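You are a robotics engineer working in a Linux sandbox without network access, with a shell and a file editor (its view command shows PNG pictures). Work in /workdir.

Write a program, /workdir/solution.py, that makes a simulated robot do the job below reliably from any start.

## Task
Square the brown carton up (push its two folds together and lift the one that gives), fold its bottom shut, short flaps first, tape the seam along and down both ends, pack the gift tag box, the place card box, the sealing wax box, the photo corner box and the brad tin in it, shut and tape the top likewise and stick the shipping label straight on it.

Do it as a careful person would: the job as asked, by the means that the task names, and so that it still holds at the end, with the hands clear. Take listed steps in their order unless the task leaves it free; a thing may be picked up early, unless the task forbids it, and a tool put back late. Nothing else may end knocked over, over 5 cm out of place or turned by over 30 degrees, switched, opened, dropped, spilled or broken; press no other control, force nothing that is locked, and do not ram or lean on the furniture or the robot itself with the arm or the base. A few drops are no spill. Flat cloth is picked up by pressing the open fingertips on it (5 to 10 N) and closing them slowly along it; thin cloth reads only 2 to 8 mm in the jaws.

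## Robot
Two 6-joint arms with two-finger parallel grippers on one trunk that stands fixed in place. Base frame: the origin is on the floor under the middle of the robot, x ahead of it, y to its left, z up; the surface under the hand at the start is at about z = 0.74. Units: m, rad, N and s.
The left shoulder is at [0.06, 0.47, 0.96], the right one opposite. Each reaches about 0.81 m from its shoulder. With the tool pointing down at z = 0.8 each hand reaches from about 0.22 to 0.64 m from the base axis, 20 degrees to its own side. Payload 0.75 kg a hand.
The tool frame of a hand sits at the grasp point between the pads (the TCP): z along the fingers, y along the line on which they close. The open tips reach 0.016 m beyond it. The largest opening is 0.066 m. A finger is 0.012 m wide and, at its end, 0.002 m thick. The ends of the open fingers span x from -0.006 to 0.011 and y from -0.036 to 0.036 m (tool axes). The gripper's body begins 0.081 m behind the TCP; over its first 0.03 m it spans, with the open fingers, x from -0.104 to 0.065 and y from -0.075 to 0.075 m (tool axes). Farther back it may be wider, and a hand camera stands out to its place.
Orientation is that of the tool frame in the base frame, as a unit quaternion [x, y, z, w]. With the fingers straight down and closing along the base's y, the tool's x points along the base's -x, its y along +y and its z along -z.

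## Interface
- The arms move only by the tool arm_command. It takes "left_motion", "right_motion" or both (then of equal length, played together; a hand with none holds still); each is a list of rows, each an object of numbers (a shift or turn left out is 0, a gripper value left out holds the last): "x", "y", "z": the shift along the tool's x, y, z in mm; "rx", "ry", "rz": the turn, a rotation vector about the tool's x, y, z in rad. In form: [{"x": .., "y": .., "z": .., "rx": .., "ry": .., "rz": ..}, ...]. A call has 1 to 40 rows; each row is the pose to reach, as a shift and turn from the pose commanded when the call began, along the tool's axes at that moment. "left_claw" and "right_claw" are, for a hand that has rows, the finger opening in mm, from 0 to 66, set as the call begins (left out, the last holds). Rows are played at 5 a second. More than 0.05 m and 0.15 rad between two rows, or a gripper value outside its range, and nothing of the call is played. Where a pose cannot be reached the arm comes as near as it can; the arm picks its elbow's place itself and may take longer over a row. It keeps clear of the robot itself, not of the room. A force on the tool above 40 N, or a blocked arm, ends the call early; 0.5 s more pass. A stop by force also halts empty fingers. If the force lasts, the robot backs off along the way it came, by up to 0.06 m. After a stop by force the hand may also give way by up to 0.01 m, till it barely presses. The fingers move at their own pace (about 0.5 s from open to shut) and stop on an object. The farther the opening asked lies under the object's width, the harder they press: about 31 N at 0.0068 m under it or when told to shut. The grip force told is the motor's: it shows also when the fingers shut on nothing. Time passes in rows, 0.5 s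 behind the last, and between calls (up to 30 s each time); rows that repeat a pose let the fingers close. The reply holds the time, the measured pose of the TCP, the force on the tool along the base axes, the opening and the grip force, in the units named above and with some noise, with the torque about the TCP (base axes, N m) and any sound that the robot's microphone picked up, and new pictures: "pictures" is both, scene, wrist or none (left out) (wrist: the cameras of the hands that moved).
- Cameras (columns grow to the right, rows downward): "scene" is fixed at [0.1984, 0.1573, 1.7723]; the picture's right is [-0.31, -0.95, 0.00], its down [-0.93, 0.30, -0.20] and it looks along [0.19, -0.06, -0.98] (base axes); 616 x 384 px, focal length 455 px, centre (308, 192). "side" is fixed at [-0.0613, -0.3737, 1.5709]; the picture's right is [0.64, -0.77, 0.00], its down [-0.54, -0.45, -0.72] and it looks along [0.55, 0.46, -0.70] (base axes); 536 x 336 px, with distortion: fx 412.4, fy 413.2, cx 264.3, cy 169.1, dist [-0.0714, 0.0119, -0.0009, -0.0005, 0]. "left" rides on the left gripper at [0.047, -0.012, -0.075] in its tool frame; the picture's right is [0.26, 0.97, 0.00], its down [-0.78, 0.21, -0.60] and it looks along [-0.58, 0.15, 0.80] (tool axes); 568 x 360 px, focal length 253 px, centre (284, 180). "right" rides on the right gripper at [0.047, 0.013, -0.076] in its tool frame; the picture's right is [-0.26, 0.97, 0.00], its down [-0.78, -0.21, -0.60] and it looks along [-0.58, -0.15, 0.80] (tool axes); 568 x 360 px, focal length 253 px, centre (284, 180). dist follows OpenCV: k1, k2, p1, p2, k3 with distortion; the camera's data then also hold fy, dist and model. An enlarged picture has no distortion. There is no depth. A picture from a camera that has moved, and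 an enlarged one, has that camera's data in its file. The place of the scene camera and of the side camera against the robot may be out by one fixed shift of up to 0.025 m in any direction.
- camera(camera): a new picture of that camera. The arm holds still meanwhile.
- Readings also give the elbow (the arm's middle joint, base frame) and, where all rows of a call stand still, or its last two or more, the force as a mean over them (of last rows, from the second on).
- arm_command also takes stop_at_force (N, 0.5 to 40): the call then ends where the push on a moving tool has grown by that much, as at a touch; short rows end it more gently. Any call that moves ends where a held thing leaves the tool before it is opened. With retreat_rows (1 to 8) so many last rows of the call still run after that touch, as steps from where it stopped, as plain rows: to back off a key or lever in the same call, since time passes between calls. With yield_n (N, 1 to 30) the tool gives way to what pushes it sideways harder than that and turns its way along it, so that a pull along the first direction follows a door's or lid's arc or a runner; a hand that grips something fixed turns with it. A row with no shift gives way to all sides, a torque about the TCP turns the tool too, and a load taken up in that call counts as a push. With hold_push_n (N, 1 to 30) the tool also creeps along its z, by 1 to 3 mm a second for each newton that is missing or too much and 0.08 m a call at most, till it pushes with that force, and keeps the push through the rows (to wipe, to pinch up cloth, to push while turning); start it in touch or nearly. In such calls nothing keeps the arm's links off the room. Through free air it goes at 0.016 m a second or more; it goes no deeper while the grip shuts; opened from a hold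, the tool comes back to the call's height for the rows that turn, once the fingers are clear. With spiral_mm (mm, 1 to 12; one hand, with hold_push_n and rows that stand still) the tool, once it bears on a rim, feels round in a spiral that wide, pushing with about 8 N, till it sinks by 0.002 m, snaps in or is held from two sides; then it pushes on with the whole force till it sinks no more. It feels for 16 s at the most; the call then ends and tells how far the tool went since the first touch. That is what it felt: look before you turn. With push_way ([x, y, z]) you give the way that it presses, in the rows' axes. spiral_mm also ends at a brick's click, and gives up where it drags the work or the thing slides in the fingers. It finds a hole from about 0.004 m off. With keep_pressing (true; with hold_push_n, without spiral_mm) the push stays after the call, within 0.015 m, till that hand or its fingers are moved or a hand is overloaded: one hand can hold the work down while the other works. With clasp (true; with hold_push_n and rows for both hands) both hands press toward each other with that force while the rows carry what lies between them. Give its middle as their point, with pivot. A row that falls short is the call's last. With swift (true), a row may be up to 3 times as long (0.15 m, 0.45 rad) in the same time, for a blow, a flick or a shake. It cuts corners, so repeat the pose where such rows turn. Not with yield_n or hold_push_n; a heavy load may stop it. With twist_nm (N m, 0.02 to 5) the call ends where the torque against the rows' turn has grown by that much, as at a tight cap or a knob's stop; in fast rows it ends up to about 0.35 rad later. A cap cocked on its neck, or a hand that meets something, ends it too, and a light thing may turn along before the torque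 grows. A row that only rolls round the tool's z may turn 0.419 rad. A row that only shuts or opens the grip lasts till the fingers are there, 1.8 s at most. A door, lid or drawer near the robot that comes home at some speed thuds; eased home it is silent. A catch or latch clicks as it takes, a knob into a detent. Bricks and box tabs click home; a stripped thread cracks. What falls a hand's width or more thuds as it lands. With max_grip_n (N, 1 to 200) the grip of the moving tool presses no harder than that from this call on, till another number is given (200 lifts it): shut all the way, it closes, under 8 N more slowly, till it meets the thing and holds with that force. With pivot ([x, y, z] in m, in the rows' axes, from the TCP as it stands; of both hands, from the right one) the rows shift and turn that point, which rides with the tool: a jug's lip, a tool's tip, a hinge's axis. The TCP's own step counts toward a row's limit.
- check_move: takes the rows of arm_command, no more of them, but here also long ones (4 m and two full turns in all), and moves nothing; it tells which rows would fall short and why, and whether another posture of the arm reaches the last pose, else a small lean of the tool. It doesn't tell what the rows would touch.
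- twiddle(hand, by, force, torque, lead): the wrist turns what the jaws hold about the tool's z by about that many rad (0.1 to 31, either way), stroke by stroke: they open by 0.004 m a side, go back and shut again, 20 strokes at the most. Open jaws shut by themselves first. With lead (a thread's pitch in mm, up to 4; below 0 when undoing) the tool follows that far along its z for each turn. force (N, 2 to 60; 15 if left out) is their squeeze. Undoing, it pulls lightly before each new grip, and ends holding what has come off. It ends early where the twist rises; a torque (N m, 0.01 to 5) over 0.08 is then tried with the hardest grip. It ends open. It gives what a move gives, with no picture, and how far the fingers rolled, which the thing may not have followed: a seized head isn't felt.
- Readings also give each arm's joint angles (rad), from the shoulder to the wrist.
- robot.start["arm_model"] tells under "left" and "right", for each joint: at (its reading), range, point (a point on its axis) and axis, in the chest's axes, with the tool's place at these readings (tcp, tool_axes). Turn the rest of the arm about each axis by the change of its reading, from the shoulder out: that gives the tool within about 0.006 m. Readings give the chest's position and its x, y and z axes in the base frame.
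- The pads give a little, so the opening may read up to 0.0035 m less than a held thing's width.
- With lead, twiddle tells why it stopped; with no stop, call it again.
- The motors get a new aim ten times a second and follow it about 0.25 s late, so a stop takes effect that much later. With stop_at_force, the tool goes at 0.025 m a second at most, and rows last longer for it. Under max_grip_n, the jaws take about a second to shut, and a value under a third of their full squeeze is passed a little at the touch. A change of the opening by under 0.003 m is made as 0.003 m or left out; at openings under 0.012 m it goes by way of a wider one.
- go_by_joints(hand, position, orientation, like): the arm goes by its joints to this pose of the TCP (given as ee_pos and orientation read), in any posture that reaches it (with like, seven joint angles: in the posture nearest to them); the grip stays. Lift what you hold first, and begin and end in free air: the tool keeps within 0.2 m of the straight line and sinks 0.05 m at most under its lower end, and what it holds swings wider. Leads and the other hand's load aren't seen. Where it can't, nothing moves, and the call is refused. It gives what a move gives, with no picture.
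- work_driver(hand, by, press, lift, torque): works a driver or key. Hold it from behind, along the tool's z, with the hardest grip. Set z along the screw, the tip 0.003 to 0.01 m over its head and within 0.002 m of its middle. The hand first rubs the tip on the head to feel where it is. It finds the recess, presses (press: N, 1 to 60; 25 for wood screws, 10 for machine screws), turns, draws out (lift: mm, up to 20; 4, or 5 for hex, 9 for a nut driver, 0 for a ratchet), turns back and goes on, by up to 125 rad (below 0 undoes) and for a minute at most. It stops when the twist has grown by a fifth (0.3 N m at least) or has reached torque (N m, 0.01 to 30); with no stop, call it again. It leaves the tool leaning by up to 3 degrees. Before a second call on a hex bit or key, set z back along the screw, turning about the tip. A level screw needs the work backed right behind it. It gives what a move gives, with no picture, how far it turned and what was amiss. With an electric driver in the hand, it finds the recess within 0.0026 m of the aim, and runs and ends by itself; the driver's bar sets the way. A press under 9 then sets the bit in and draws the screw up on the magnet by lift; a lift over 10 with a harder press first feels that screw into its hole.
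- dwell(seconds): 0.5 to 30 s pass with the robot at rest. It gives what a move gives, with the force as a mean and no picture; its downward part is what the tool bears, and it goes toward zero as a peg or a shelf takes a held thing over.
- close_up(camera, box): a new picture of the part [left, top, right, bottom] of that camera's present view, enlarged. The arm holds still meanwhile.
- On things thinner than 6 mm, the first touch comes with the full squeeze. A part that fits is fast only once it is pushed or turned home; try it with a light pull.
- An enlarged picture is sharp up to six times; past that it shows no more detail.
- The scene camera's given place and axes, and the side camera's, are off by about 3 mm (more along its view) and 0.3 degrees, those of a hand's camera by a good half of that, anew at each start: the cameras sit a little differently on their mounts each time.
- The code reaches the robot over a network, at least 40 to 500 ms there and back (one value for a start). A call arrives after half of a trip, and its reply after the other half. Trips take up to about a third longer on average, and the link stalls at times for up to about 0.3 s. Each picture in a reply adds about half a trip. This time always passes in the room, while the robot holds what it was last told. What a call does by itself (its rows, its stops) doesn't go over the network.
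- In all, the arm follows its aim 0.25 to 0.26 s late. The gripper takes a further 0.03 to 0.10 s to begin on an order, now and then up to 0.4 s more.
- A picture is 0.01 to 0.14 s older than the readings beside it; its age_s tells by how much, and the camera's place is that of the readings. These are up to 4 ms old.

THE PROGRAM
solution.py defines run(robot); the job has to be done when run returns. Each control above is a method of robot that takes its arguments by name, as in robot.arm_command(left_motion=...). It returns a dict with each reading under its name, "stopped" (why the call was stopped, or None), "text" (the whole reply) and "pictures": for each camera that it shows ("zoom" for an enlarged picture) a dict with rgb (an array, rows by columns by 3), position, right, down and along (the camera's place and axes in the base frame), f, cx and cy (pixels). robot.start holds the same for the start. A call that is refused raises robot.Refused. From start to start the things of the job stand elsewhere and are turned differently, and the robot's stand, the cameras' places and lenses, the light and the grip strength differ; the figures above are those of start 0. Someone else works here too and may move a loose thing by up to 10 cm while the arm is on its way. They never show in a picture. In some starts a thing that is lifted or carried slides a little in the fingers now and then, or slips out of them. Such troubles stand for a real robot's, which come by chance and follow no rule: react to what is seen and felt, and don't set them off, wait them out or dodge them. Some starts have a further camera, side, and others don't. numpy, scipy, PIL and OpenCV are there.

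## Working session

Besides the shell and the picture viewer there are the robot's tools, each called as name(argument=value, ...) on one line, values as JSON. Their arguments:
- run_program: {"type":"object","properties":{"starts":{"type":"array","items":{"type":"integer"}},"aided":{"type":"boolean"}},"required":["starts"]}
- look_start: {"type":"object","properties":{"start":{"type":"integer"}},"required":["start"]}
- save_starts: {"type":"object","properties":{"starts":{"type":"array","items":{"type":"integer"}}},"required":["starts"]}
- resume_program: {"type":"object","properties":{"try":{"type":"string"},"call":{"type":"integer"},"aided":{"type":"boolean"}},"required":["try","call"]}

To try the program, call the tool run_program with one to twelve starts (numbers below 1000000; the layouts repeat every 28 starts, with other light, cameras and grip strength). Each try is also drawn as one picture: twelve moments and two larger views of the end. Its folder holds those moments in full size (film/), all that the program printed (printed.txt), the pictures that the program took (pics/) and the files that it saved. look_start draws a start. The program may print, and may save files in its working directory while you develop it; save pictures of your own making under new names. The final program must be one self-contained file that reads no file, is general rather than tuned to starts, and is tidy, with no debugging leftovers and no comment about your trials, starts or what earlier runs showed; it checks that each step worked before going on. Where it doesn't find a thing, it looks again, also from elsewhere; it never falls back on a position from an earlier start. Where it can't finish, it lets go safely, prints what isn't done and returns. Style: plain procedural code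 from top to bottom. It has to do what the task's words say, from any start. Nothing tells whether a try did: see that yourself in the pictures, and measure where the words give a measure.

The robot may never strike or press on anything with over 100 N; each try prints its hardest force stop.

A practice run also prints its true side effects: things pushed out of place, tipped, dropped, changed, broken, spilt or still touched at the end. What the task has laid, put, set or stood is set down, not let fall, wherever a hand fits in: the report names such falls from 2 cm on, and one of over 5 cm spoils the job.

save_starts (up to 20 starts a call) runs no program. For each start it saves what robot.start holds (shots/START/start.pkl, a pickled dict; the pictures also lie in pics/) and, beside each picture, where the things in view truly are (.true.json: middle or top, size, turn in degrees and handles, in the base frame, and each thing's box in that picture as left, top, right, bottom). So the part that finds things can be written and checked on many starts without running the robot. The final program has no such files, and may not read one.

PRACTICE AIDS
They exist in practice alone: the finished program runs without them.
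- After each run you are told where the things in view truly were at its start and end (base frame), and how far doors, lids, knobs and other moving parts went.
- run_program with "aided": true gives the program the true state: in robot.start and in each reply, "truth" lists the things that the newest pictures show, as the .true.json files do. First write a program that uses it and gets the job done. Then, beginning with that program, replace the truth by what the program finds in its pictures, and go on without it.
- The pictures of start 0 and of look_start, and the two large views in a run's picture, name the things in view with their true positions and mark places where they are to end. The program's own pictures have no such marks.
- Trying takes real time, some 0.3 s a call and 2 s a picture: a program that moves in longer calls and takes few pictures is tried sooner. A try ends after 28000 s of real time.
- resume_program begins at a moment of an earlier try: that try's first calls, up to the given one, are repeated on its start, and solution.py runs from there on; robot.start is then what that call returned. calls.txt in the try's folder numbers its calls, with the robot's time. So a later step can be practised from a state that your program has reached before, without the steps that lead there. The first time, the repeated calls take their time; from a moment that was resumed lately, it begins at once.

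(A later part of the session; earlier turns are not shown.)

```bash
cd /workdir; cat src/p5_carton.py src/p6_flaps.py
```

```text
# ------------------------------------------------------------------ squaring and turning the carton

PLACE = {}      # where on the table each part of the job is done


def come_near(ways, opening):
    """Bring both hands to the start of their ways, which is in free air."""
    for hand, way in ways.items():
        approach(hand, way)
    jaws(left=opening, right=opening)


def still_there(within=0.012):
    """With the hands near it, see whether the carton has stayed where it was."""
    before = SPOT['carton']
    return apart(see_carton(), before) < within


def rise(*hands, by=0.1):
    for hand in hands:
        push(hand, np.zeros(3))
    go(**{hand: shifted(aim(hand), by * Z) for hand in hands})


def clasp(spot, across, z, turned, off):
    """Both hands flat on the carton's end walls, so far off them, having turned it away from the robot by so much."""
    a = heading(spot[2])
    forth = rot(a, turned * DEG) @ heading(spot[2] - 90)
    poses = {}
    for hand, side in SIDE.items():
        R = frame(-side * a * np.cos(10 * DEG) + forth * np.sin(10 * DEG), forth)
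        poses[hand] = pose(at(spot, side * (LENGTH / 2 + off), across, z) - R @ [-0.004, 0, 0.015], R)
    return poses


def clasp_spare(spot, across, z):
    ways = together([clasp(spot, across, z, 0, 0.02), clasp(spot, across, z, 0, -0.008), clasp(spot, across, 0.915, 90, 0)])
    return min(spare(hand, way, 0.046, ('carton',)) for hand, way in ways.items())


def plan_middle():
    """Choose the place between the tray and the tape gun where the carton is turned over."""
    near = max(STATE['mat'][0] - MAT_SIZE[0] / 2 + 0.08, 0.4)
    spots = [np.array([x, SPOT['tray'][1] - y, 90]) for x in near + np.arange(0, 0.07, 0.02) for y in np.arange(0.24, 0.33, 0.01)]
    PLACE['middle'] = max(spots, key=lambda spot: clasp_spare(spot, 0, 0.853) - 0.5 * spot[0])


def floor_room(spot):
    """How far the carton would be from the other things if it stood at this spot."""
    a, b = (0.185, 0.123) if STATE['stance'] == 'flat' else (LENGTH / 2, BREADTH / 2)
    return clearance(apply(placed(spot), shell((-a, a), (-b, b), (0.745, 0.746), 0.03)), ('table', 'carton'))


def floor_path(goal):
    """Spots from the carton's place to the goal that keep it clear of the other things."""
    spot, t = SPOT['carton'][:3], np.linspace(0, 1, 9)[:, None]
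    paths = [spot + (goal - spot) * np.minimum(1, t * pace) for pace in ([1, 1, 1], [1, 1, 2], [2, 2, 1])]
    return max(paths, key=lambda path: min(0.02, *map(floor_room, path[1:])))


def slide_flat(goal):
    """Press two fingertips on the flat carton and slide it to the goal."""
    path, ways = floor_path(goal), {}
    for hand, side in SIDE.items():
        points = [at(step, 0.07 * side, 0, TABLE + 0.014) for step in path]
        points = [points[0] + 0.06 * Z, points[0] + 0.012 * Z] + points
        ways[hand] = choose(hand, [[touch(p, tool(bearing(points[6] - SHOULDER[hand]) + turn, tilt)) for p in points]
                                   for tilt in (25, 35, 45) for turn in (0, 20 * side)], 0, ('table', 'carton'))
        approach(hand, ways[hand])
    jaws(left=0, right=0)
    if not still_there():
        return
    go(**{hand: way[1] for hand, way in ways.items()})
    for hand in SIDE:
        push(hand, -6 * Z)
    go(0.008, **{hand: way[2] for hand, way in ways.items()})
    go(0.012, **{hand: way[3:] for hand, way in ways.items()})
    behind = {hand: (aim(hand) - actual(hand))[:3, 3] * [1, 1, 0] for hand in SIDE}
    go(0.012, **{hand: shifted(aim(hand), np.clip(behind[hand], -0.015, 0.015)) for hand in SIDE})
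    rise(*SIDE, by=0.08)
    expect_carton('flat', goal)


def fold_tool(spot, hand, tilt, turn=0):
    return tool(spot[2] + 90 + 90 * SIDE[hand] + turn, tilt, -90 * SIDE[hand])


def folds(spot, angle, squeeze=0.0, slid=0.0, height=0.749, slopes=(0.2, 0.2)):
    """Where the fingertips hold the two folds with the walls at this angle, if they aim into them by squeeze, at these slopes."""
    across, sunk = -0.025 - squeeze / 2, np.interp(angle, (20, 60, 100, 130), (0, 0.005, 0.005, 0))
    low = TABLE + np.interp(angle, (25, 70), (0.0025, 0.0055))
    high = max(height, 0.7435 - sunk + 0.15 * np.sin(angle * DEG))
    return dict(left=at(spot, 0.18 + slid - squeeze, across, low + squeeze * slopes[0]),
                right=at(spot, -0.042 + slid + squeeze - 0.15 * np.cos(angle * DEG), across, high + squeeze * slopes[1]))


def fold_ways(spot, hand, angle=0):
    """Ways for a hand to come down beside its fold."""
    p = folds(spot, angle, -0.012 * (angle > 0))[hand] + 0.012 * (hand == 'left') * heading(spot[2])
    return [[tip(p + up * Z, fold_tool(spot, hand, tilt, turn)) for up in (0.08, 0.014, 0)]
            for turn in (0, 15 * SIDE[hand]) for tilt in ((33, 30) if hand == 'left' else (30, 26))]


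def squaring_spare(spot):
    """What there is to spare in opening the carton out at this spot, and in clasping it afterward."""
    opened = np.r_[at(spot, 0.06 + drift_for(spot), 0, 0)[:2], spot[2]]
    clasping = [spare(hand, [T], 0.046, ('carton',)) + 0.05 for hand, T in clasp(opened, 0, 0.853, 0, 0.02).items()]
    return [8 * floor_room(spot)] + clasping + [max(spare(hand, way[2:], 0, ('table', 'carton')) for way in fold_ways(spot, hand)[1::2])
                                                for hand in SIDE]


def drift_for(spot):
    """How far the carton is slid to the right while it opens, so that it ends up in the middle."""
    return np.clip(PLACE['middle'][1] - spot[1] - 0.07, -0.06, 0)


def open_out(height):
    """Push the two folds together, lift the right one, which gives, and take it well over the top, as it springs back."""
    spot, start = SPOT['carton'][:3], SPOT['carton'][3] * (STATE['stance'] == 'lying')
    if start:
        spot = np.r_[at(spot, 0.075 * np.cos(start * DEG) - 0.07, 0, 0)[:2], spot[2]]
    a, drift, slopes = heading(spot[2]), drift_for(spot) * (start < 60), [0.2, 0.2]
    ways = {hand: choose(hand, fold_ways(spot, hand, start), 0, ('table', 'carton'), 0.04) for hand in SIDE}
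    high = choose('right', [[tip(folds(spot, angle, 0, drift)['right'], fold_tool(spot, 'right', 45, turn)) for angle in (90, 140)]
                            for turn in (0, -15, -30)], 0, ('carton',))[0]

    def hands(angles, squeezes):
        stations = []
        for angle, squeeze in np.broadcast(angles, squeezes):
            points = folds(spot, angle, squeeze / 1000, drift * np.interp(angle, (60, 90), (0, 1)), height + 0.0008, slopes)
            lean = between(ways['right'][-1], high, np.interp(angle, (max(start, 30), 130), (0, 1)))
            stations.append(dict(left=tip(points['left'], ways['left'][-1][:3, :3]), right=tip(points['right'], lean[:3, :3])))
        return together(stations)

    def span():
        return np.linalg.norm(fingertip('left') - fingertip('right'))

    def withdraw():
        go(0.006, **hands([0], -8))
        go(0.01, **{hand: [aim(hand) @ pose(-0.03 * Z), shifted(aim(hand) @ pose(-0.03 * Z), 0.06 * Z)] for hand in SIDE})

    approach('left', ways['left'])
    approach('right', ways['right'] + hands([90, 140], 0)['right'])
    jaws(left=0, right=0)
    if not still_there():
        return
    go(0.015, **{hand: way[1] for hand, way in ways.items()})
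    let_down(0.005, left=ways['left'][2], right=hands([start], -12 * (start > 0))['right'][0])
    if not start:
        if fingertip('left')[2] > TABLE + 0.006:
            return withdraw()
        slopes[:] = min(0.2, 0.8 * sag('left', -a) - 0.2), 0.8 * sag('right', a) - 0.17
        go(0.004, left=hands([0], 4)['left'])
        go(0.005, **hands([0], 14))
        for _ in range(2):
            miss = height + 0.0005 - fingertip('right')[2]
            if abs(miss) < 0.0016:
                break
            go(0.005, **hands([0], 2))
            slopes[1] += np.clip(miss / 0.014, -0.25, 0.25)
            down = hands([0], 0)['right'][0]
            go(0.005, right=[shifted(down, -0.003 * a), shifted(down, 0.014 * Z - 0.003 * a)])
            let_down(0.005, right=down)
            go(0.005, **hands([0], 14))
        flat = span()
        go(0.01, **hands([4, 6, 8, 10, 12, 15, 18, 21, 25], [15, 16, 17, 18, 18, 15, 12, 10, 8]))
        if not 0.004 < flat - span() < 0.015:
            go(0.01, **hands([15, 8, 3, 0], [10, 10, 10, 6]))
            return withdraw()
    go(0.012, **hands(np.r_[np.arange(start or 29, 94, 3), 95], 4))
    go(0.02, left=[shifted(aim('left'), 0.01 * a + 0.03 * Z), shifted(aim('left'), 0.14 * a + 0.18 * Z)])
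    go(0.015, right=hands([*range(100, 141, 5), 140, *range(135, 94, -5)], 2)['right']
       + [shifted(hands([92], 0)['right'][0], 0.05 * Z - 0.02 * a)])
    expect_carton('lying', np.r_[at(spot, 0.06 + drift, 0, 0)[:2], spot[2]], wall=80)


def square_up():
    plan_middle()
    x = PLACE['middle'][0]
    goal = best_plan(lambda spot: squaring_spare(spot) + [0.25 - 0.014 * abs(spot[2] - 90), 0.2 - 3 * abs(spot[0] - x)],
                     [(x + dx, SPOT['tray'][1] - y, turn) for dx in (-0.02, 0.01) for y in (0.32, 0.34) for turn in (84, 90, 96)],
                     [0.015, 0.01, 4])
    enough = min(0.04, min(squaring_spare(goal)) - 0.03)
    for height in (0.749, 0.749, 0.7503, 0.7477, 0.749, 0.7515, 0.7465):
        for _ in range(5 * (STATE['stance'] == 'flat')):
            if apart(SPOT['carton'], goal) < 0.03 and min(squaring_spare(SPOT['carton'][:3])) > enough:
                break
            slide_flat(goal)
            see_carton()
        open_out(height)
        park()
        if STATE['stance'] == 'flat':
            see_carton()
            continue
        seen = see_carton(walls=(80, 55, 30, 8))
        if seen[3] > 70:
            return
        if seen[3] < 10:
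            expect_carton('flat', seen)
            see_carton()
    raise Failed('the carton did not open out')


def turn_over(across, z, goal, goal_z, top):
    """Clasp the carton by its end walls and give it a quarter turn. The goal is where the clasped points end up."""
    for _ in range(3):
        spot = SPOT['carton'][:3]
        start = np.r_[at(spot, 0, across, 0)[:2], spot[2]]
        stations = [clasp(start, 0, z + 0.12, 0, 0.04), clasp(start, 0, z, 0, 0.024), clasp(start, 0, z, 0, -0.008),
                    clasp(start, 0, top, 0, -0.008)]
        stations += [clasp(start + (goal - start) * t / 90, 0, top, t, -0.008) for t in range(5, 91, 5)]
        stations += [clasp(goal, 0, goal_z, 90, -0.008), clasp(goal, 0, goal_z, 90, 0.025), clasp(goal, 0, goal_z + 0.13, 90, 0.04)]
        come_near(together(stations), 0.046)
        if still_there():
            break
    go(**stations[1])
    settle(*SIDE)
    if any(map(blocked, SIDE)):
        raise Failed('something is in the way beside the carton')
    go(0.005, **stations[2])
    go(0.015, **together(stations[3:-3]))
    go(0.008, **together(stations[-3:-1]))
    go(**stations[-1])
    park()


def shove(by):
    """Push the lying carton along the table with one hand's fingertips, so far to the left."""
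    spot, hand = SPOT['carton'][:3], 'right' if by > 0 else 'left'
    side = SIDE[hand]
    wall = side * LENGTH / 2 - 0.06 * np.cos(SPOT['carton'][3] * DEG)
    way = choose(hand, [[tip(at(spot, wall + shift, 0, z), tool(spot[2] + 90 + 90 * side + turn, tilt))
                         for shift, z in ((0.025 * side, 0.92), (0.025 * side, 0.775), (by, 0.775), (by + 0.03 * side, 0.79), (by + 0.03 * side, 0.92))]
                        for tilt in (40, 50) for turn in (0, 20 * side)], 0, ('carton',))
    approach(hand, way, 0)
    if still_there():
        go(0.02, **{hand: way[1]})
        go(0.01, **{hand: way[2:]})
        expect_carton('lying', np.r_[at(spot, by, 0, 0)[:2], spot[2]], wall=SPOT['carton'][3])
    park(hand)
    see_carton()


def stand_on_top():
    goal = PLACE['middle']
    for _ in range(3):
        spot = SPOT['carton'][:3]
        by = (goal - spot)[:2] @ heading(spot[2])[:2]
        if abs(by) < 0.015 or min(spare(hand, [T], 0.046, ('carton',)) for hand, T in clasp(spot, 0, 0.853, 0, 0.02).items()) > -0.02:
            break
        shove(by)
    turn_over(0, 0.853, goal + [0.025, 0, 0], 0.864, 0.92)
    expect_carton('inverted', goal - [0.01, 0, 0])
    see_carton()


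def swinging_ways(hand, spot, end, line, reach, count=2):
    """Ways for shut fingertips to push a wall round, ahead of its middle, then close in on it and shift it to the end spot."""
    side, turn = SIDE[hand], end[2] - spot[2]
    stations = [(0, 0, 0.02, 0.05), (0, 0, 0.02, 0), *[(t, 0, 0.003, 0) for t in np.linspace(0, 1, count)],
                (1, 0, -0.004, 0), (1, 1, -0.004, 0), (1, 1, 0.02, 0), (1, 1, 0.02, 0.05)]

    def fingers(turned, shift, off, up, tilt, follow):
        now, lead = line + turned * turn, np.clip((1 - turned) * turn, -22, 22)
        p = on_top(spot + shift * (end - spot), 0, 0, up - 0.022) + side * (reach + off) / np.cos(lead * DEG) * heading(now + lead)
        return tip(p, tool(follow * (now - 90) - 90 * side, tilt))

    return [[fingers(*station, tilt, follow) for station in stations] for follow in (0.5, 0.3) for tilt in (45, 38, 55)]


def best_stroke(goal):
    """How much nearer to the goal one stroke brings the carton, the line of the fingertips, their reach, and where it ends."""
    spot, strokes = SPOT['carton'][:3], []
    for quarter, reach in ((0, LENGTH / 2), (90, BREADTH / 2)):
        line = (spot[2] + quarter) % 180
        turn = np.clip(line + goal[2] - spot[2], 36, 144) - line
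        along = heading(line + turn)
        end = spot + along * (along @ (goal - spot)) + turn * Z
        strokes.append(((apart(spot, goal) - apart(end, goal)) * (abs(line - 90) < 62), line, reach, end))
    return max(strokes, key=lambda stroke: stroke[0])


def swing_to(goal):
    """Take the carton between two fingertips and turn it, stroke by stroke, until it stands at the goal."""
    for _ in range(9):
        gain, line, reach, end = best_stroke(goal)
        if gain < 0.014:
            return park()
        ways = {hand: choose(hand, swinging_ways(hand, SPOT['carton'][:3], end, line, reach, 19), 0, ('carton',)) for hand in SIDE}
        come_near(ways, 0)
        if not still_there():
            continue
        go(**{hand: way[1] for hand, way in ways.items()})
        go(0.006, **{hand: way[2] for hand, way in ways.items()})
        go(0.012, **{hand: way[3:] for hand, way in ways.items()})
        expect_carton(STATE['stance'], end)
        see_carton()
    raise Failed('the carton could not be turned round')


def stand_upright():
    goal = PLACE['middle']
    swing_to(goal)
    turn_over(-0.03, 0.864, goal + [0.02, 0, 0], 0.8465, 0.915)
    STATE['taped'] = True
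    expect_carton('lying', goal + [0.02, 0, 0], np.zeros(4))
    see_carton()
    turn_over(-0.033, 0.851, goal + [0.0325, 0, 0], 0.824, 0.9)
    expect_carton('upright', goal)
    see_carton()


# ------------------------------------------------------------------ folding the flaps

def on_top(spot, along, across, up):
    """A point given along and across the carton, and by its height over the shut flaps."""
    return at(spot, along, across, STANCES[STATE['stance']][1] + 0.0495 + up)


def drag_way(path):
    """The left hand pinches the near long flap, takes the carton along the path and leaves it."""
    way = [tip(on_top(spot, 0.02, -0.075, 0.045), tool(spot[2] + 180, 45)) for spot in path]
    return [shifted(way[0], 0.07 * Z)] + way + [shifted(way[-1], 0.07 * Z)]


def drag_to(goal):
    for _ in range(5):
        if apart(SPOT['carton'], goal) < 0.018:
            return
        way = drag_way(floor_path(goal))
        approach('left', way, 0.04)
        if not still_there():
            continue
        go(0.015, left=way[1])
        settle('left')
        jaws(left=0)
        go(0.01, 0.05, left=way[2:-1])
        settle('left')
        jaws(left=0.03)
        go(0.02, left=way[-1])
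        expect_carton(STATE['stance'], goal)
        park('left')
        see_carton()
    raise Failed('the carton could not be moved to where it is taped')


def crease_ways(spot, hand):
    """Ways for a hand to fold its short flap in with one finger, until both fingers stand astride the end wall."""
    arc = np.arange(0, 131, 10) * DEG
    inner = [(0.16, 0.11), (0.135, 0.04), *zip(0.11 - 0.042 * np.sin(arc) + 0.008 * np.cos(arc), 0.042 * np.cos(arc)),
             (0.075, -0.029), (0.075, 0.11)]
    return [[tip(on_top(spot, SIDE[hand] * (along + 0.033), 0.01 + 0.001 * tilt, up), tool(spot[2] - 90, tilt))
             for along, up in inner] for tilt in (10, 18, 25)]


def fold_short_flaps():
    """Fold both short flaps in and crease them against the end walls, so that they stay down."""
    for _ in range(3):
        ways = {hand: choose(hand, crease_ways(SPOT['carton'], hand), 0.066, ('carton',)) for hand in SIDE}
        come_near(ways, 0.066)
        if still_there():
            break
    go(0.02, **{hand: way[1] for hand, way in ways.items()})
    go(0.009, **{hand: way[2:-1] for hand, way in ways.items()})
    settle(*SIDE)
    jaws(left=0.016, right=0.016)
    jaws(left=0.011, right=0.011)
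    jaws(left=0.066, right=0.066)
    go(0.02, **{hand: way[-1] for hand, way in ways.items()})
    expect_carton(STATE['stance'], SPOT['carton'], SPOT['carton'][4:] * [1, 0, 1, 0] + [0, 90, 0, 90])


def long_flap_ways(spot, hand, angles):
    """Ways for a fingertip to take a long flap, the left hand's the far one, through these angles."""
    side, arc = SIDE[hand], np.array(angles) * DEG
    outer = [(0.12, 0.1), (0.1, 0.058), *zip(0.075 - 0.058 * np.sin(arc) + 0.004 * np.cos(arc), 0.058 * np.cos(arc) + 0.004 * np.sin(arc))]
    return [[tip(on_top(spot, 0, side * across, up), tool(spot[2] + turn + 90 * side, 48)) for across, up in outer] for turn in (25, 35, 45)]


def fold_long_flaps():
    """Fold both long flaps down together. Tells whether they went all the way."""
    for _ in range(3):
        ways = {hand: choose(hand, long_flap_ways(SPOT['carton'], hand, range(0, 96, 5)), 0, ('carton',), 0.05) for hand in SIDE}
        come_near(ways, 0)
        if still_there():
            break
    go(0.02, **{hand: way[1] for hand, way in ways.items()})
    go(0.01, **{hand: way[2:] for hand, way in ways.items()})
    short = max(gap(actual(hand), aim(hand))[0] for hand in SIDE)
    go(0.02, **{hand: way[-3:5:-2] + way[:1] for hand, way in ways.items()})
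    expect_carton(STATE['stance'], SPOT['carton'], [45, 90, 45, 90])
    park()
    return short < 0.014 and see_carton()[[4, 6]].min() > 28


def fold_shut():
    plan_taping()
    drag_to(PLACE['taping'])
    for _ in range(3):
        fold_short_flaps()
        park()
        see_carton()
        if fold_long_flaps():
            return
    raise Failed('the flaps do not go down')
```

```bash
cd /workdir; cat src/p7_taping.py
```

```text
# ------------------------------------------------------------------ the tape gun

# The gun's frame sits in its roller: x runs up the handle, y toward the roll and z along the roller.
GUN = dict(runs=0)      # how it sits in the hand, where it belongs, and how often the strip in hand has been run
GUN_GRIP = inverse(tip(np.array([0.18, 0.033, 0.026]), frame(Z, -X)))
GUN_BODY = np.vstack([disc(0, 0, 0.0125, (-0.029, 0.029)), disc(0.106, 0.06, 0.053, (-0.029, 0.022)),
                      corners((0.2, 0.25, 0.297), (0.022, 0.044), (-0.012, 0.012))])
GUN_WEIGHT, GUN_CENTRE, SHOULDER_TORQUE = 4.2, np.array([0.133, 0.045, 0]), 15.0
# With the forearm level, the wrist swings from the posture that picks the gun up to the one that tapes.
CARRY = np.array([[0.38, 0.22, 1.44, 1.57, bend, -1.57] for bend in (1.5, 0.45, -0.45)])
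# The roller's way, as (along the seam, over the top, lean of the handle).
TO_WALL = [(-0.18, 0.04, -15), (-0.15, -0.01, -60), (-0.143, -0.037, -60), (-0.135, -0.035, -60)]
UP_WALL = [(-0.126, -0.034, -60), (-0.126, -0.015, -63), (-0.126, 0.035, -63)]
TO_TOP = [(-0.108, 0.035, 5), (-0.101, 0.0125, 5)]
ALONG_TOP = [(-0.055, 0.0125, 5), (0.04, 0.0125, 5)]
TEAR_OFF = [(0.03, 0.055, 0), (-0.065, 0.06, 0)]


def rolling(spot, stations, grip):
    """The tool poses that put the gun's roller at these stations."""
    a, n = heading(spot[2]), heading(spot[2] - 90)
    return [pose(on_top(spot, along - 0.003, 0, up), frame(n, Z * np.cos(lean * DEG) + a * np.sin(lean * DEG))) @ inverse(grip)
            for along, up, lean in stations]


def lying_gun(spot):
    return placed(spot, GUN_MIDDLE) @ pose([0.106, -0.06, 0], np.diag([-1, 1, -1]))


def holding(spot, along=0.09):
    """The left hand's open fingers keep both long flaps down, ahead of the strip."""
    return tip(on_top(spot, along, 0, 0.002), tool(spot[2] + 180, 52))


def gun_spare(path, skip, grip=GUN_GRIP):
    """How much the right arm has to spare on this joint path with the gun in its hand: in joints, strength and room."""
    poses = [forward('right', q) for q in path]
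    strain = 0
    for q, T in zip(path, poses):
        lever = apply(T @ grip, GUN_CENTRE) - SHOULDER['right']
        strain = max(strain, abs(torques('right', q)[0][1]) + GUN_WEIGHT * lever @ heading(q[0] / DEG))
    body, skip = np.vstack([apply(T @ grip, GUN_BODY) for T in poses]), skip + ('table',)
    return [min(slack(q - ARM['right']['offset']) for q in path) - 0.04, np.abs(path[:, 4]).min() - 0.15, 0.1 * (SHOULDER_TORQUE - strain),
            8 * room('right', poses, 0.022, skip), 8 * clearance(body, skip)]


def taping_path(spot):
    way = rolling(spot, TO_WALL + UP_WALL + TO_TOP + ALONG_TOP + TEAR_OFF, gripped([4, 0, 5, 3]))
    found = [postures('right', T) for T in way]
    if not all(found):
        raise Failed('the seam is out of reach')
    return np.array([min(both, key=lambda q: q[4]) for both in found])


def taping_spare(spot):
    """What there is to spare in all the steps that are done with the carton at this spot."""
    try:
        path = taping_path(spot)
    except Failed:
        return [-1]
    skip = ('carton',)
    grasping = apply(lying_gun(SPOT['tape gun']) @ inverse(GUN_GRIP), hand_points('right', 0.05))
    return (gun_spare(path, ('carton', 'tape gun')) + [2 * (spot[0] - STATE['mat'][0] + 0.17), 0.3 - 0.02 * abs(spot[2] - 133)]
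            + [4 * clearance(disc(*spot[:2], 0.137, (0.745,)), ('table', 'carton')) - 0.02]
            + [5 * distance(grasping, spot, LENGTH / 2, BREADTH / 2, 1) - 0.03]
            + [max(spare(hand, way[:2] + way[-3:], 0.066, skip) for way in crease_ways(spot, hand)[::2]) for hand in SIDE]
            + [max(spare(hand, way, 0, skip) for way in long_flap_ways(spot, hand, (95,))[:2]) for hand in SIDE]
            + [max(spare(hand, way[1:], 0, skip) for way in swinging_ways(hand, spot, spot - 95 * Z, spot[2], LENGTH / 2)[1:3])
               for hand in SIDE]
            + [spare('left', [T], 0.066, skip) for T in (holding(spot), holding(spot, 0), drag_way([spot])[1])])


def plan_taping():
    """Choose where the carton is shut and taped."""
    starts = [(x, y, turn) for x in (0.36, 0.39, 0.42) for y in (-0.07, -0.03, 0.01, 0.05) for turn in (128, 138)]
    PLACE['taping'] = best_plan(taping_spare, starts, [0.02, 0.02, 6])


def raising(spot, askew, pull, sideways, turn):
    """The gun is stood up on its front end, which is drawn along the table only while the gun is fairly flat."""
    lying, grasp, foot = lying_gun(spot), inverse(GUN_GRIP)[:3, 3], 0.029 * Z

    def axes(t):
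        return rot(Z, (askew + turn * t * t) * DEG) @ rot(heading(spot[2] + 90 - sideways), 78 * t * DEG) @ lying[:3, :3]

    first, last = (apply(lying, grasp) - pull * t * heading(spot[2]) + axes(t) @ (foot - grasp) for t in (0, 1))
    way = []
    for t in np.linspace(0, 1, 16):
        p = first + (last - first) * min(1, 1.8 * t) - axes(t) @ foot
        way.append(pose(np.r_[p[:2], TABLE - 0.001 - (GUN_BODY @ axes(t)[2]).min()], axes(t)))
    return [shifted(way[0], 0.08 * Z)] + way + [shifted(way[-1], 0.07 * Z)]


def plan_raising(spot, grip):
    """The right arm's joint path from over the lying gun to where the gun hangs from the hand."""
    def path_of(x, step=1.0):
        way = [T @ inverse(grip) for T in raising(spot, *x)]
        start = nearest('right', way[0], np.array([0.4, 0.4, 1.8, 0, 1, -2.7]))
        return [start] + [trace({'right': nearest('right', a, start)}, {'right': [b]}, step, 1)['right'] for a, b in zip(way, way[1:])]

    def margins(x):
        try:
            path = np.vstack(path_of(x))
        except Failed:
            return [-1]
        path = np.vstack([path, np.linspace(path[-1], CARRY[0], 6)])
        return gun_spare(path, ('tape gun',), grip) + [0.2 - 0.006 * abs(x[0]), 0.4 - 2 * x[1]]

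    starts = [(askew, pull, 20, turn) for askew in (0, -12) for pull in (-0.02, 0.02, 0.06) for turn in (-20, -40, -60)]
    return path_of(best_plan(margins, starts, [5, 0.02, 12, 12]), 0.015)


def bear(weight):
    """The right arm takes over so much of the gun's weight."""
    grip = gripped(GUN['seat'])
    ARM['right']['load'] = (apply(grip, GUN_CENTRE) * (weight == GUN_WEIGHT), weight * Z)
    ARM['right']['held'] = apply(grip, GUN_BODY) if weight else np.zeros((0, 3))


def gripped(x):
    """The gun's frame in the hand's, if it has pitched and twisted by x[:2] degrees and slid by x[2:] mm."""
    return pose([x[2] / 1000, 0, x[3] / 1000], rot(Z, x[1] * DEG) @ rot(Y, -x[0] * DEG)) @ GUN_GRIP


def gun_parts(picture, T):
    """The blue handle and hub, the orange roll and the shiny side plate, which may show any colour; nearer ones last."""
    eye = apply(inverse(T), picture['pose'][:3, 3])
    handle = np.vstack([corners((0.172, 0.29), (0.022, 0.044), (-0.0145, 0.0145)), corners((0.167, 0.294), (0.026, 0.04), (-0.01, 0.01))])
    parts = [(2, disc(0.106, 0.06, 0.053, (-0.024, 0.024))), (1, disc(0.106, 0.06, 0.035, (0.024 * np.sign(eye[2]),)))]
    parts.insert(2 * int(eye[0] > 0.16), (1, handle))
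    if eye[2] > 0.027:
        parts.append((3, np.vstack([disc(0, 0, 0.015, (0.027,)), disc(0.106, 0.06, 0.03, (0.027,)), corners((0.19,), (0.02, 0.046), (0.027,))])))
    return [(number, apply(T, points)) for number, points in parts]


def fit_grip(pictures, T, guess):
    clues = [[clue(picture, names) for names in ('blue', 'orange wood')] for picture in pictures]
    for picture, fields in zip(pictures, clues):
        image = paint(picture, gun_parts(picture, T @ gripped(guess)))
        for number, weight in enumerate((1, 0.4)):
            fields[number] = fields[number] * weight / (np.count_nonzero(image == number + 1) + 2000)

    def score(x):
        seen = sum(agreement(picture, gun_parts(picture, T @ gripped(x)), fields)[0] for picture, fields in zip(pictures, clues))
        return seen - 0.002 * np.sum(np.minimum(((x - [guess[0], 0, guess[2], guess[3]]) / [15, 1.5, 10, 4]) ** 2, [25, 400, 25, 25]))

    slid = max((guess + [pitch, 0, along, out] for pitch in (-12, 0, 12) for along in (0, 30, 60, 90) for out in (0, 16, 32)), key=score)
    x = max((climb(score, start, [4, 1, 4, 2], 2) for start in (guess, guess + [10, 0, 0, 0], slid)), key=score)
    return minimize(lambda y: -score(y), x, method='Nelder-Mead', options=dict(initial_simplex=x + 2 * np.eye(5, 4), maxfev=150)).x


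def see_grip():
    """See how the gun sits in the hand. Tells whether that is still as before."""
    T, before = actual('right'), GUN['seat']
    if not 0.012 < width('right') < 0.032:
        bear(0)
        raise Failed('the tape gun has left the hand')
    GUN['seat'] = fit_grip([take('right'), look_at(apply(T @ gripped(before), GUN_BODY), 0.06)], T, before) * [1, 0, 1, 1]
    bear(GUN_WEIGHT)
    return np.abs(GUN['seat'] - before).max() < 8


def check_grip():
    see_grip()
    if (np.abs(GUN['seat']) > [14, 1, 28, 16]).any():
        raise Failed('the tape gun has slid in the hand')


def look_for_gun():
    """If the gun has been moved since the hand left it, it belongs where it lies now."""
    look_for('tape gun')
    if 'place' not in GUN or 'left at' in GUN and apart(SPOT['tape gun'], GUN['left at']) > 0.02:
        GUN['place'] = SPOT['tape gun']
    GUN['left at'] = SPOT['tape gun']


def pick_gun():
    for _ in range(5):
        look_for_gun()
        over, down, *up, away = plan_raising(SPOT['tape gun'], GUN_GRIP)
        travel('right', over)
        jaws(right=0.05)
        if still_in_view('tape gun', 'right'):
            del GUN['left at']
            play({'right': down})
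            settle('right')
            jaws(right=0)
            if 0.018 < width('right') < 0.027:
                break
            jaws(right=0.05)
            play({'right': np.vstack([down[::-1], over])})
        park('right')
    else:
        raise Failed('the tape gun could not be picked up')
    GUN['seat'] = np.array([0., 0, 4, 2])
    del BLOCKS['tape gun']
    bear(3)
    play({'right': np.vstack(up)})
    bear(GUN_WEIGHT)
    play({'right': away})
    check_grip()
    for q in CARRY:
        hop('right', q)
    check_grip()


def put_gun_back():
    """Lay the gun down where it belongs, however it now sits in the hand."""
    if ARM['right']['q'][4] < 0:
        travel('right', CARRY[2])
        hop('right', CARRY[1])
        hop('right', CARRY[0])
    see_grip()
    for _ in range(3):
        over, down, *up, away = plan_raising(GUN['place'], gripped(GUN['seat']))
        hop('right', away[-1])
        if see_grip():
            break
        rise('right', by=0.06)
    play({'right': away[::-1]})
    bear(3)
    play({'right': np.vstack([down[-1], *up])[::-1]})
    bear(0)
    jaws(right=0.05)
    play({'right': np.vstack([down[::-1], over])})
    remember('tape gun', GUN['place'])
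    park('right')
    look_for_gun()


# ------------------------------------------------------------------ taping

def press(hand, T, force):
    """Come down on the carton at this pose and stay there, pressing."""
    go(0.015, **{hand: shifted(T, 0.018 * Z)})
    push(hand, -Z)
    go(0.01, **{hand: T})
    push(hand, -force * Z)
    go(hold=2, **{hand: T})


def roll(stations, step, force=(0, 0, 0)):
    """Take the gun's roller through these stations, pressing with this force."""
    grip = gripped(GUN['seat'])
    push('right', force, grip[:3, 3])
    go(step, right=rolling(SPOT['carton'], stations, grip))


def run_tape():
    """One strip, up the right-hand end wall and along most of the seam, while the left hand holds the carton.

    It first holds it in the middle, so that the roller can't tip it, and later makes way for the roller."""
    approach('left', [shifted(holding(SPOT['carton']), up * Z) for up in (0.1, 0)], 0.066)
    if not still_there():
        raise Failed('the carton has been moved')
    spot, a = SPOT['carton'], heading(SPOT['carton'][2])
    go(left=shifted(holding(spot, 0.005), 0.09 * Z))
    press('left', holding(spot, 0.005), 12)
    expect_carton(STATE['stance'], spot, [90] * 4)
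    travel('right', taping_path(spot)[0])
    roll(TO_WALL[:2], 0.03)
    check_grip()
    GUN['runs'] += 1
    roll(TO_WALL[2:], 0.008)
    settle('right')
    for force in (3, 4, 5):
        roll(UP_WALL[:1], 0.004, force * a)
    for _ in range(3):
        beyond = (fingertip('right') - apply(aim('right'), FINGERTIP)) @ a
        if beyond < 0.004:
            break
        SPOT['carton'][:2] += min(beyond - 0.002, 0.007) * a[:2]
        roll(UP_WALL[:1], 0.004, 5 * a)
    roll(UP_WALL[1:], 0.005, 4.5 * a)
    roll(TO_TOP[:1], 0.01)
    see_grip()
    roll(TO_TOP[1:], 0.005)
    roll(ALONG_TOP[:1], 0.008, -6 * Z)
    rise('left', by=0.018)
    press('left', holding(spot), 12)
    roll(ALONG_TOP[1:], 0.008, -6 * Z)
    roll(TEAR_OFF, 0.01)
    see_grip()
    travel('right', CARRY[2])
    rise('left', by=0.06)
    park('left')


def taped(picture, places):
    """Whether tape shows at these places, each (along, up), on either side of the middle. It is less blue than the card, or shines."""
    red, blue, light = colours(picture)

    def tones(image, acrosses):
        return np.array([sample(picture, image, [on_top(SPOT['carton'], along, across, up) for across in acrosses], np.nan)
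                         for along, up in places])

    beside, shine = (-0.055, -0.045, 0.045, 0.055), red + light / 2
    return np.array([(tones(blue, inner).min(1) < np.median(tones(blue, beside), 1) - 0.13)
                     | (np.median(tones(shine, inner), 1) > tones(shine, beside).max(1) + 0.05)
                     for inner in np.outer((1, -1), (0.004, 0.008, 0.012, 0.016))])


def strip_holds():
    """Look at the strip: on the seam with the scene camera, on the end wall with the right hand's."""
    spot = see_carton()
    seam = taped(look_at(around(spot, 0.13, 0.91), 0), [(along, 0) for along in np.arange(-0.105, 0.02, 0.01)])
    views = [[tip(on_top(spot, 0.0003 * turn - 0.16, -0.0007 * turn, 0.03), tool(spot[2] - turn, tilt))]
             for turn in (0, 25, 50) for tilt in (25, 10)]
    approach('right', choose('right', views, 0.066), 0.066)
    wall = taped(take('right'), [(-LENGTH / 2, up) for up in np.arange(-0.032, -0.007, 0.004)])
    park('right')
    return seam.all(0).mean() > 0.9 and wall.any(0).mean() > 0.8


def lay_strip():
    while not (GUN['runs'] and strip_holds()):
        if GUN['runs'] == 3:
            STATE['doubts'].append('a strip of tape does not seem to hold')
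            break
        if apart(see_carton(), PLACE['taping']) > 0.03:
            swing_to(PLACE['taping'])
        pick_gun()
        run_tape()
        put_gun_back()
    for _ in range(3):
        look_for_gun()
        if apart(SPOT['tape gun'], GUN['place']) < 0.04:
            break
        pick_gun()
        put_gun_back()
    GUN['runs'] = 0


def turn_round():
    swing_to(PLACE['taping'] - [0, 0, 180])
    expect_carton(STATE['stance'], SPOT['carton'][:3] + [0, 0, 180])
```

```bash
cd /workdir; cat tmp/v2.py; ./mc 119_start22 | tail -5; ./lg 119_start22 'label' 160 | head -30; python3 tmp/v2.py "119_start22:408" 1 700
```

```text
exec(open('/workdir/dev/off.py').read())
ims=[]
for a in sys.argv[1].split():
    r,ids=a.split(':'); P=pickle.load(open(f'/workdir/runs/{r}/pics.pkl','rb'))
    for i in ids.split(','):
        im=cv2.imdecode(P[int(i)]['jpg'],1); cv2.putText(im,f'{r[4:]}:{i}',(4,22),0,0.7,(255,255,0),2); ims.append(im)
save(tile(ims,int(sys.argv[2]),int(sys.argv[3])))
look_round:43 square_up:43 stand_on_top:124 fold_shut:143 lay_strip:191 turn_round:481 lay_strip2:517 stand_upright:738 pack:786 fold_shut2:885 lay_strip3:935 turn_round2:1160 lay_strip4:1192 stick_label:1412
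  59 place card box scene 18 [517 299] 6.0 m0.31
  59 carton 19 flat [421  14] 87.0 [90  0  0  0  0] m0.97 d [-22  14] 
  59 MARK square_up call 49 real 49
  71 carton 20 flat [420  14] 87.0 [90  0  0  0  0] m0.61 d [-1  0] 
  78 carton 21 flat [375  17] 94.2 [90  0  0  0  0] m0.58 d [2 2] 
  83 carton 22 flat [375  18] 94.2 [90  0  0  0  0] m0.95 d [0 1] 
 116 carton 23 flat [351 -19] 108.2 [90  0  0  0  0] m0.88 d [-24 -37] 
 116 carton 24 flat [351 -19] 108.0 [90  0  0  0  0] m0.88 d [ 0 -1] 
 124 carton 25 flat [351 -19] 108.2 [90  0  0  0  0] m0.51 d [0 0] 
 130 carton 26 flat [378  11] 96.2 [90  0  0  0  0] m0.59 d [ 5 -4] 
 134 carton 27 flat [377  12] 96.0 [90  0  0  0  0] m0.59 d [0 0] 
 140 carton 28 flat [376  14] 94.2 [90  0  0  0  0] m0.58 d [ 3 -1] 
 145 carton 29 flat [376  16] 94.2 [90  0  0  0  0] m0.95 d [0 1] 
 172 carton 30 lying [370  68] 99.5 [80 -3 -9  9 -3] m0.94 d [-2 -7] 
 172 carton 30 lying [373  96] 100.0 [55  3  8 -8 -1] m0.76 d [ 1 22] 
 172 carton 30 lying [381 116] 99.2 [38  7  5 -6 -5] m0.68 d [ 9 42] 
 172 carton 30 lying [384 121] 99.5 [32  7  5 -5 -6] m0.66 d [12 47] 
 172 MARK stand_on_top call 125 real 126
 183 carton 31 lying [370  67] 99.5 [80 -5 -9  8 -3] m0.94 d [ 0 -1] {'lw': 72}
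 208 carton 32 inverted [391 104] 91.0 [88  0  8  2  4] m0.74 d [1 0] 
 208 MARK fold_shut call 144 real 149
 223 carton 33 inverted [391 105] 91.0 [88  0  3  2  3] m0.70 d [0 1] {'lw': 87}
 241 carton 34 inverted [385 -24] 139.4 [80 -1 10  3  0] m0.93 d [ 6 -5] 
 250 carton 35 inverted [384 -25] 139.4 [80 -2 10  4  0] m0.91 d [-1 -1] {'lw': 80}
 260 STOP arm_command stopped in row 2 (left hand): the held thing left the tool; the commanded p l [318  62 884] F[ 1 -1  0] r [490 -67 888] F[-3  0  0]
 273 carton 36 inverted [381 -23] 136.1 [88 -2 90  2 95] m0.96 d [-3  2] 
 279 carton 37 inverted [383 -22] 135.9 [87 -1 89  0 93] m0.94 d [2 1] {'lb': 93, 'lw': 88, 'rb': 93}
 294 carton 38 inverted [384 -23] 136.4 [86 45 88 61 98] m0.95 d [ 1 -1] 
 294 MARK lay_strip call 192 real 218
 294 carton 39 inverted [383 -23] 136.4 [86 68 90 59 91] m0.92 d [0 0] 
```

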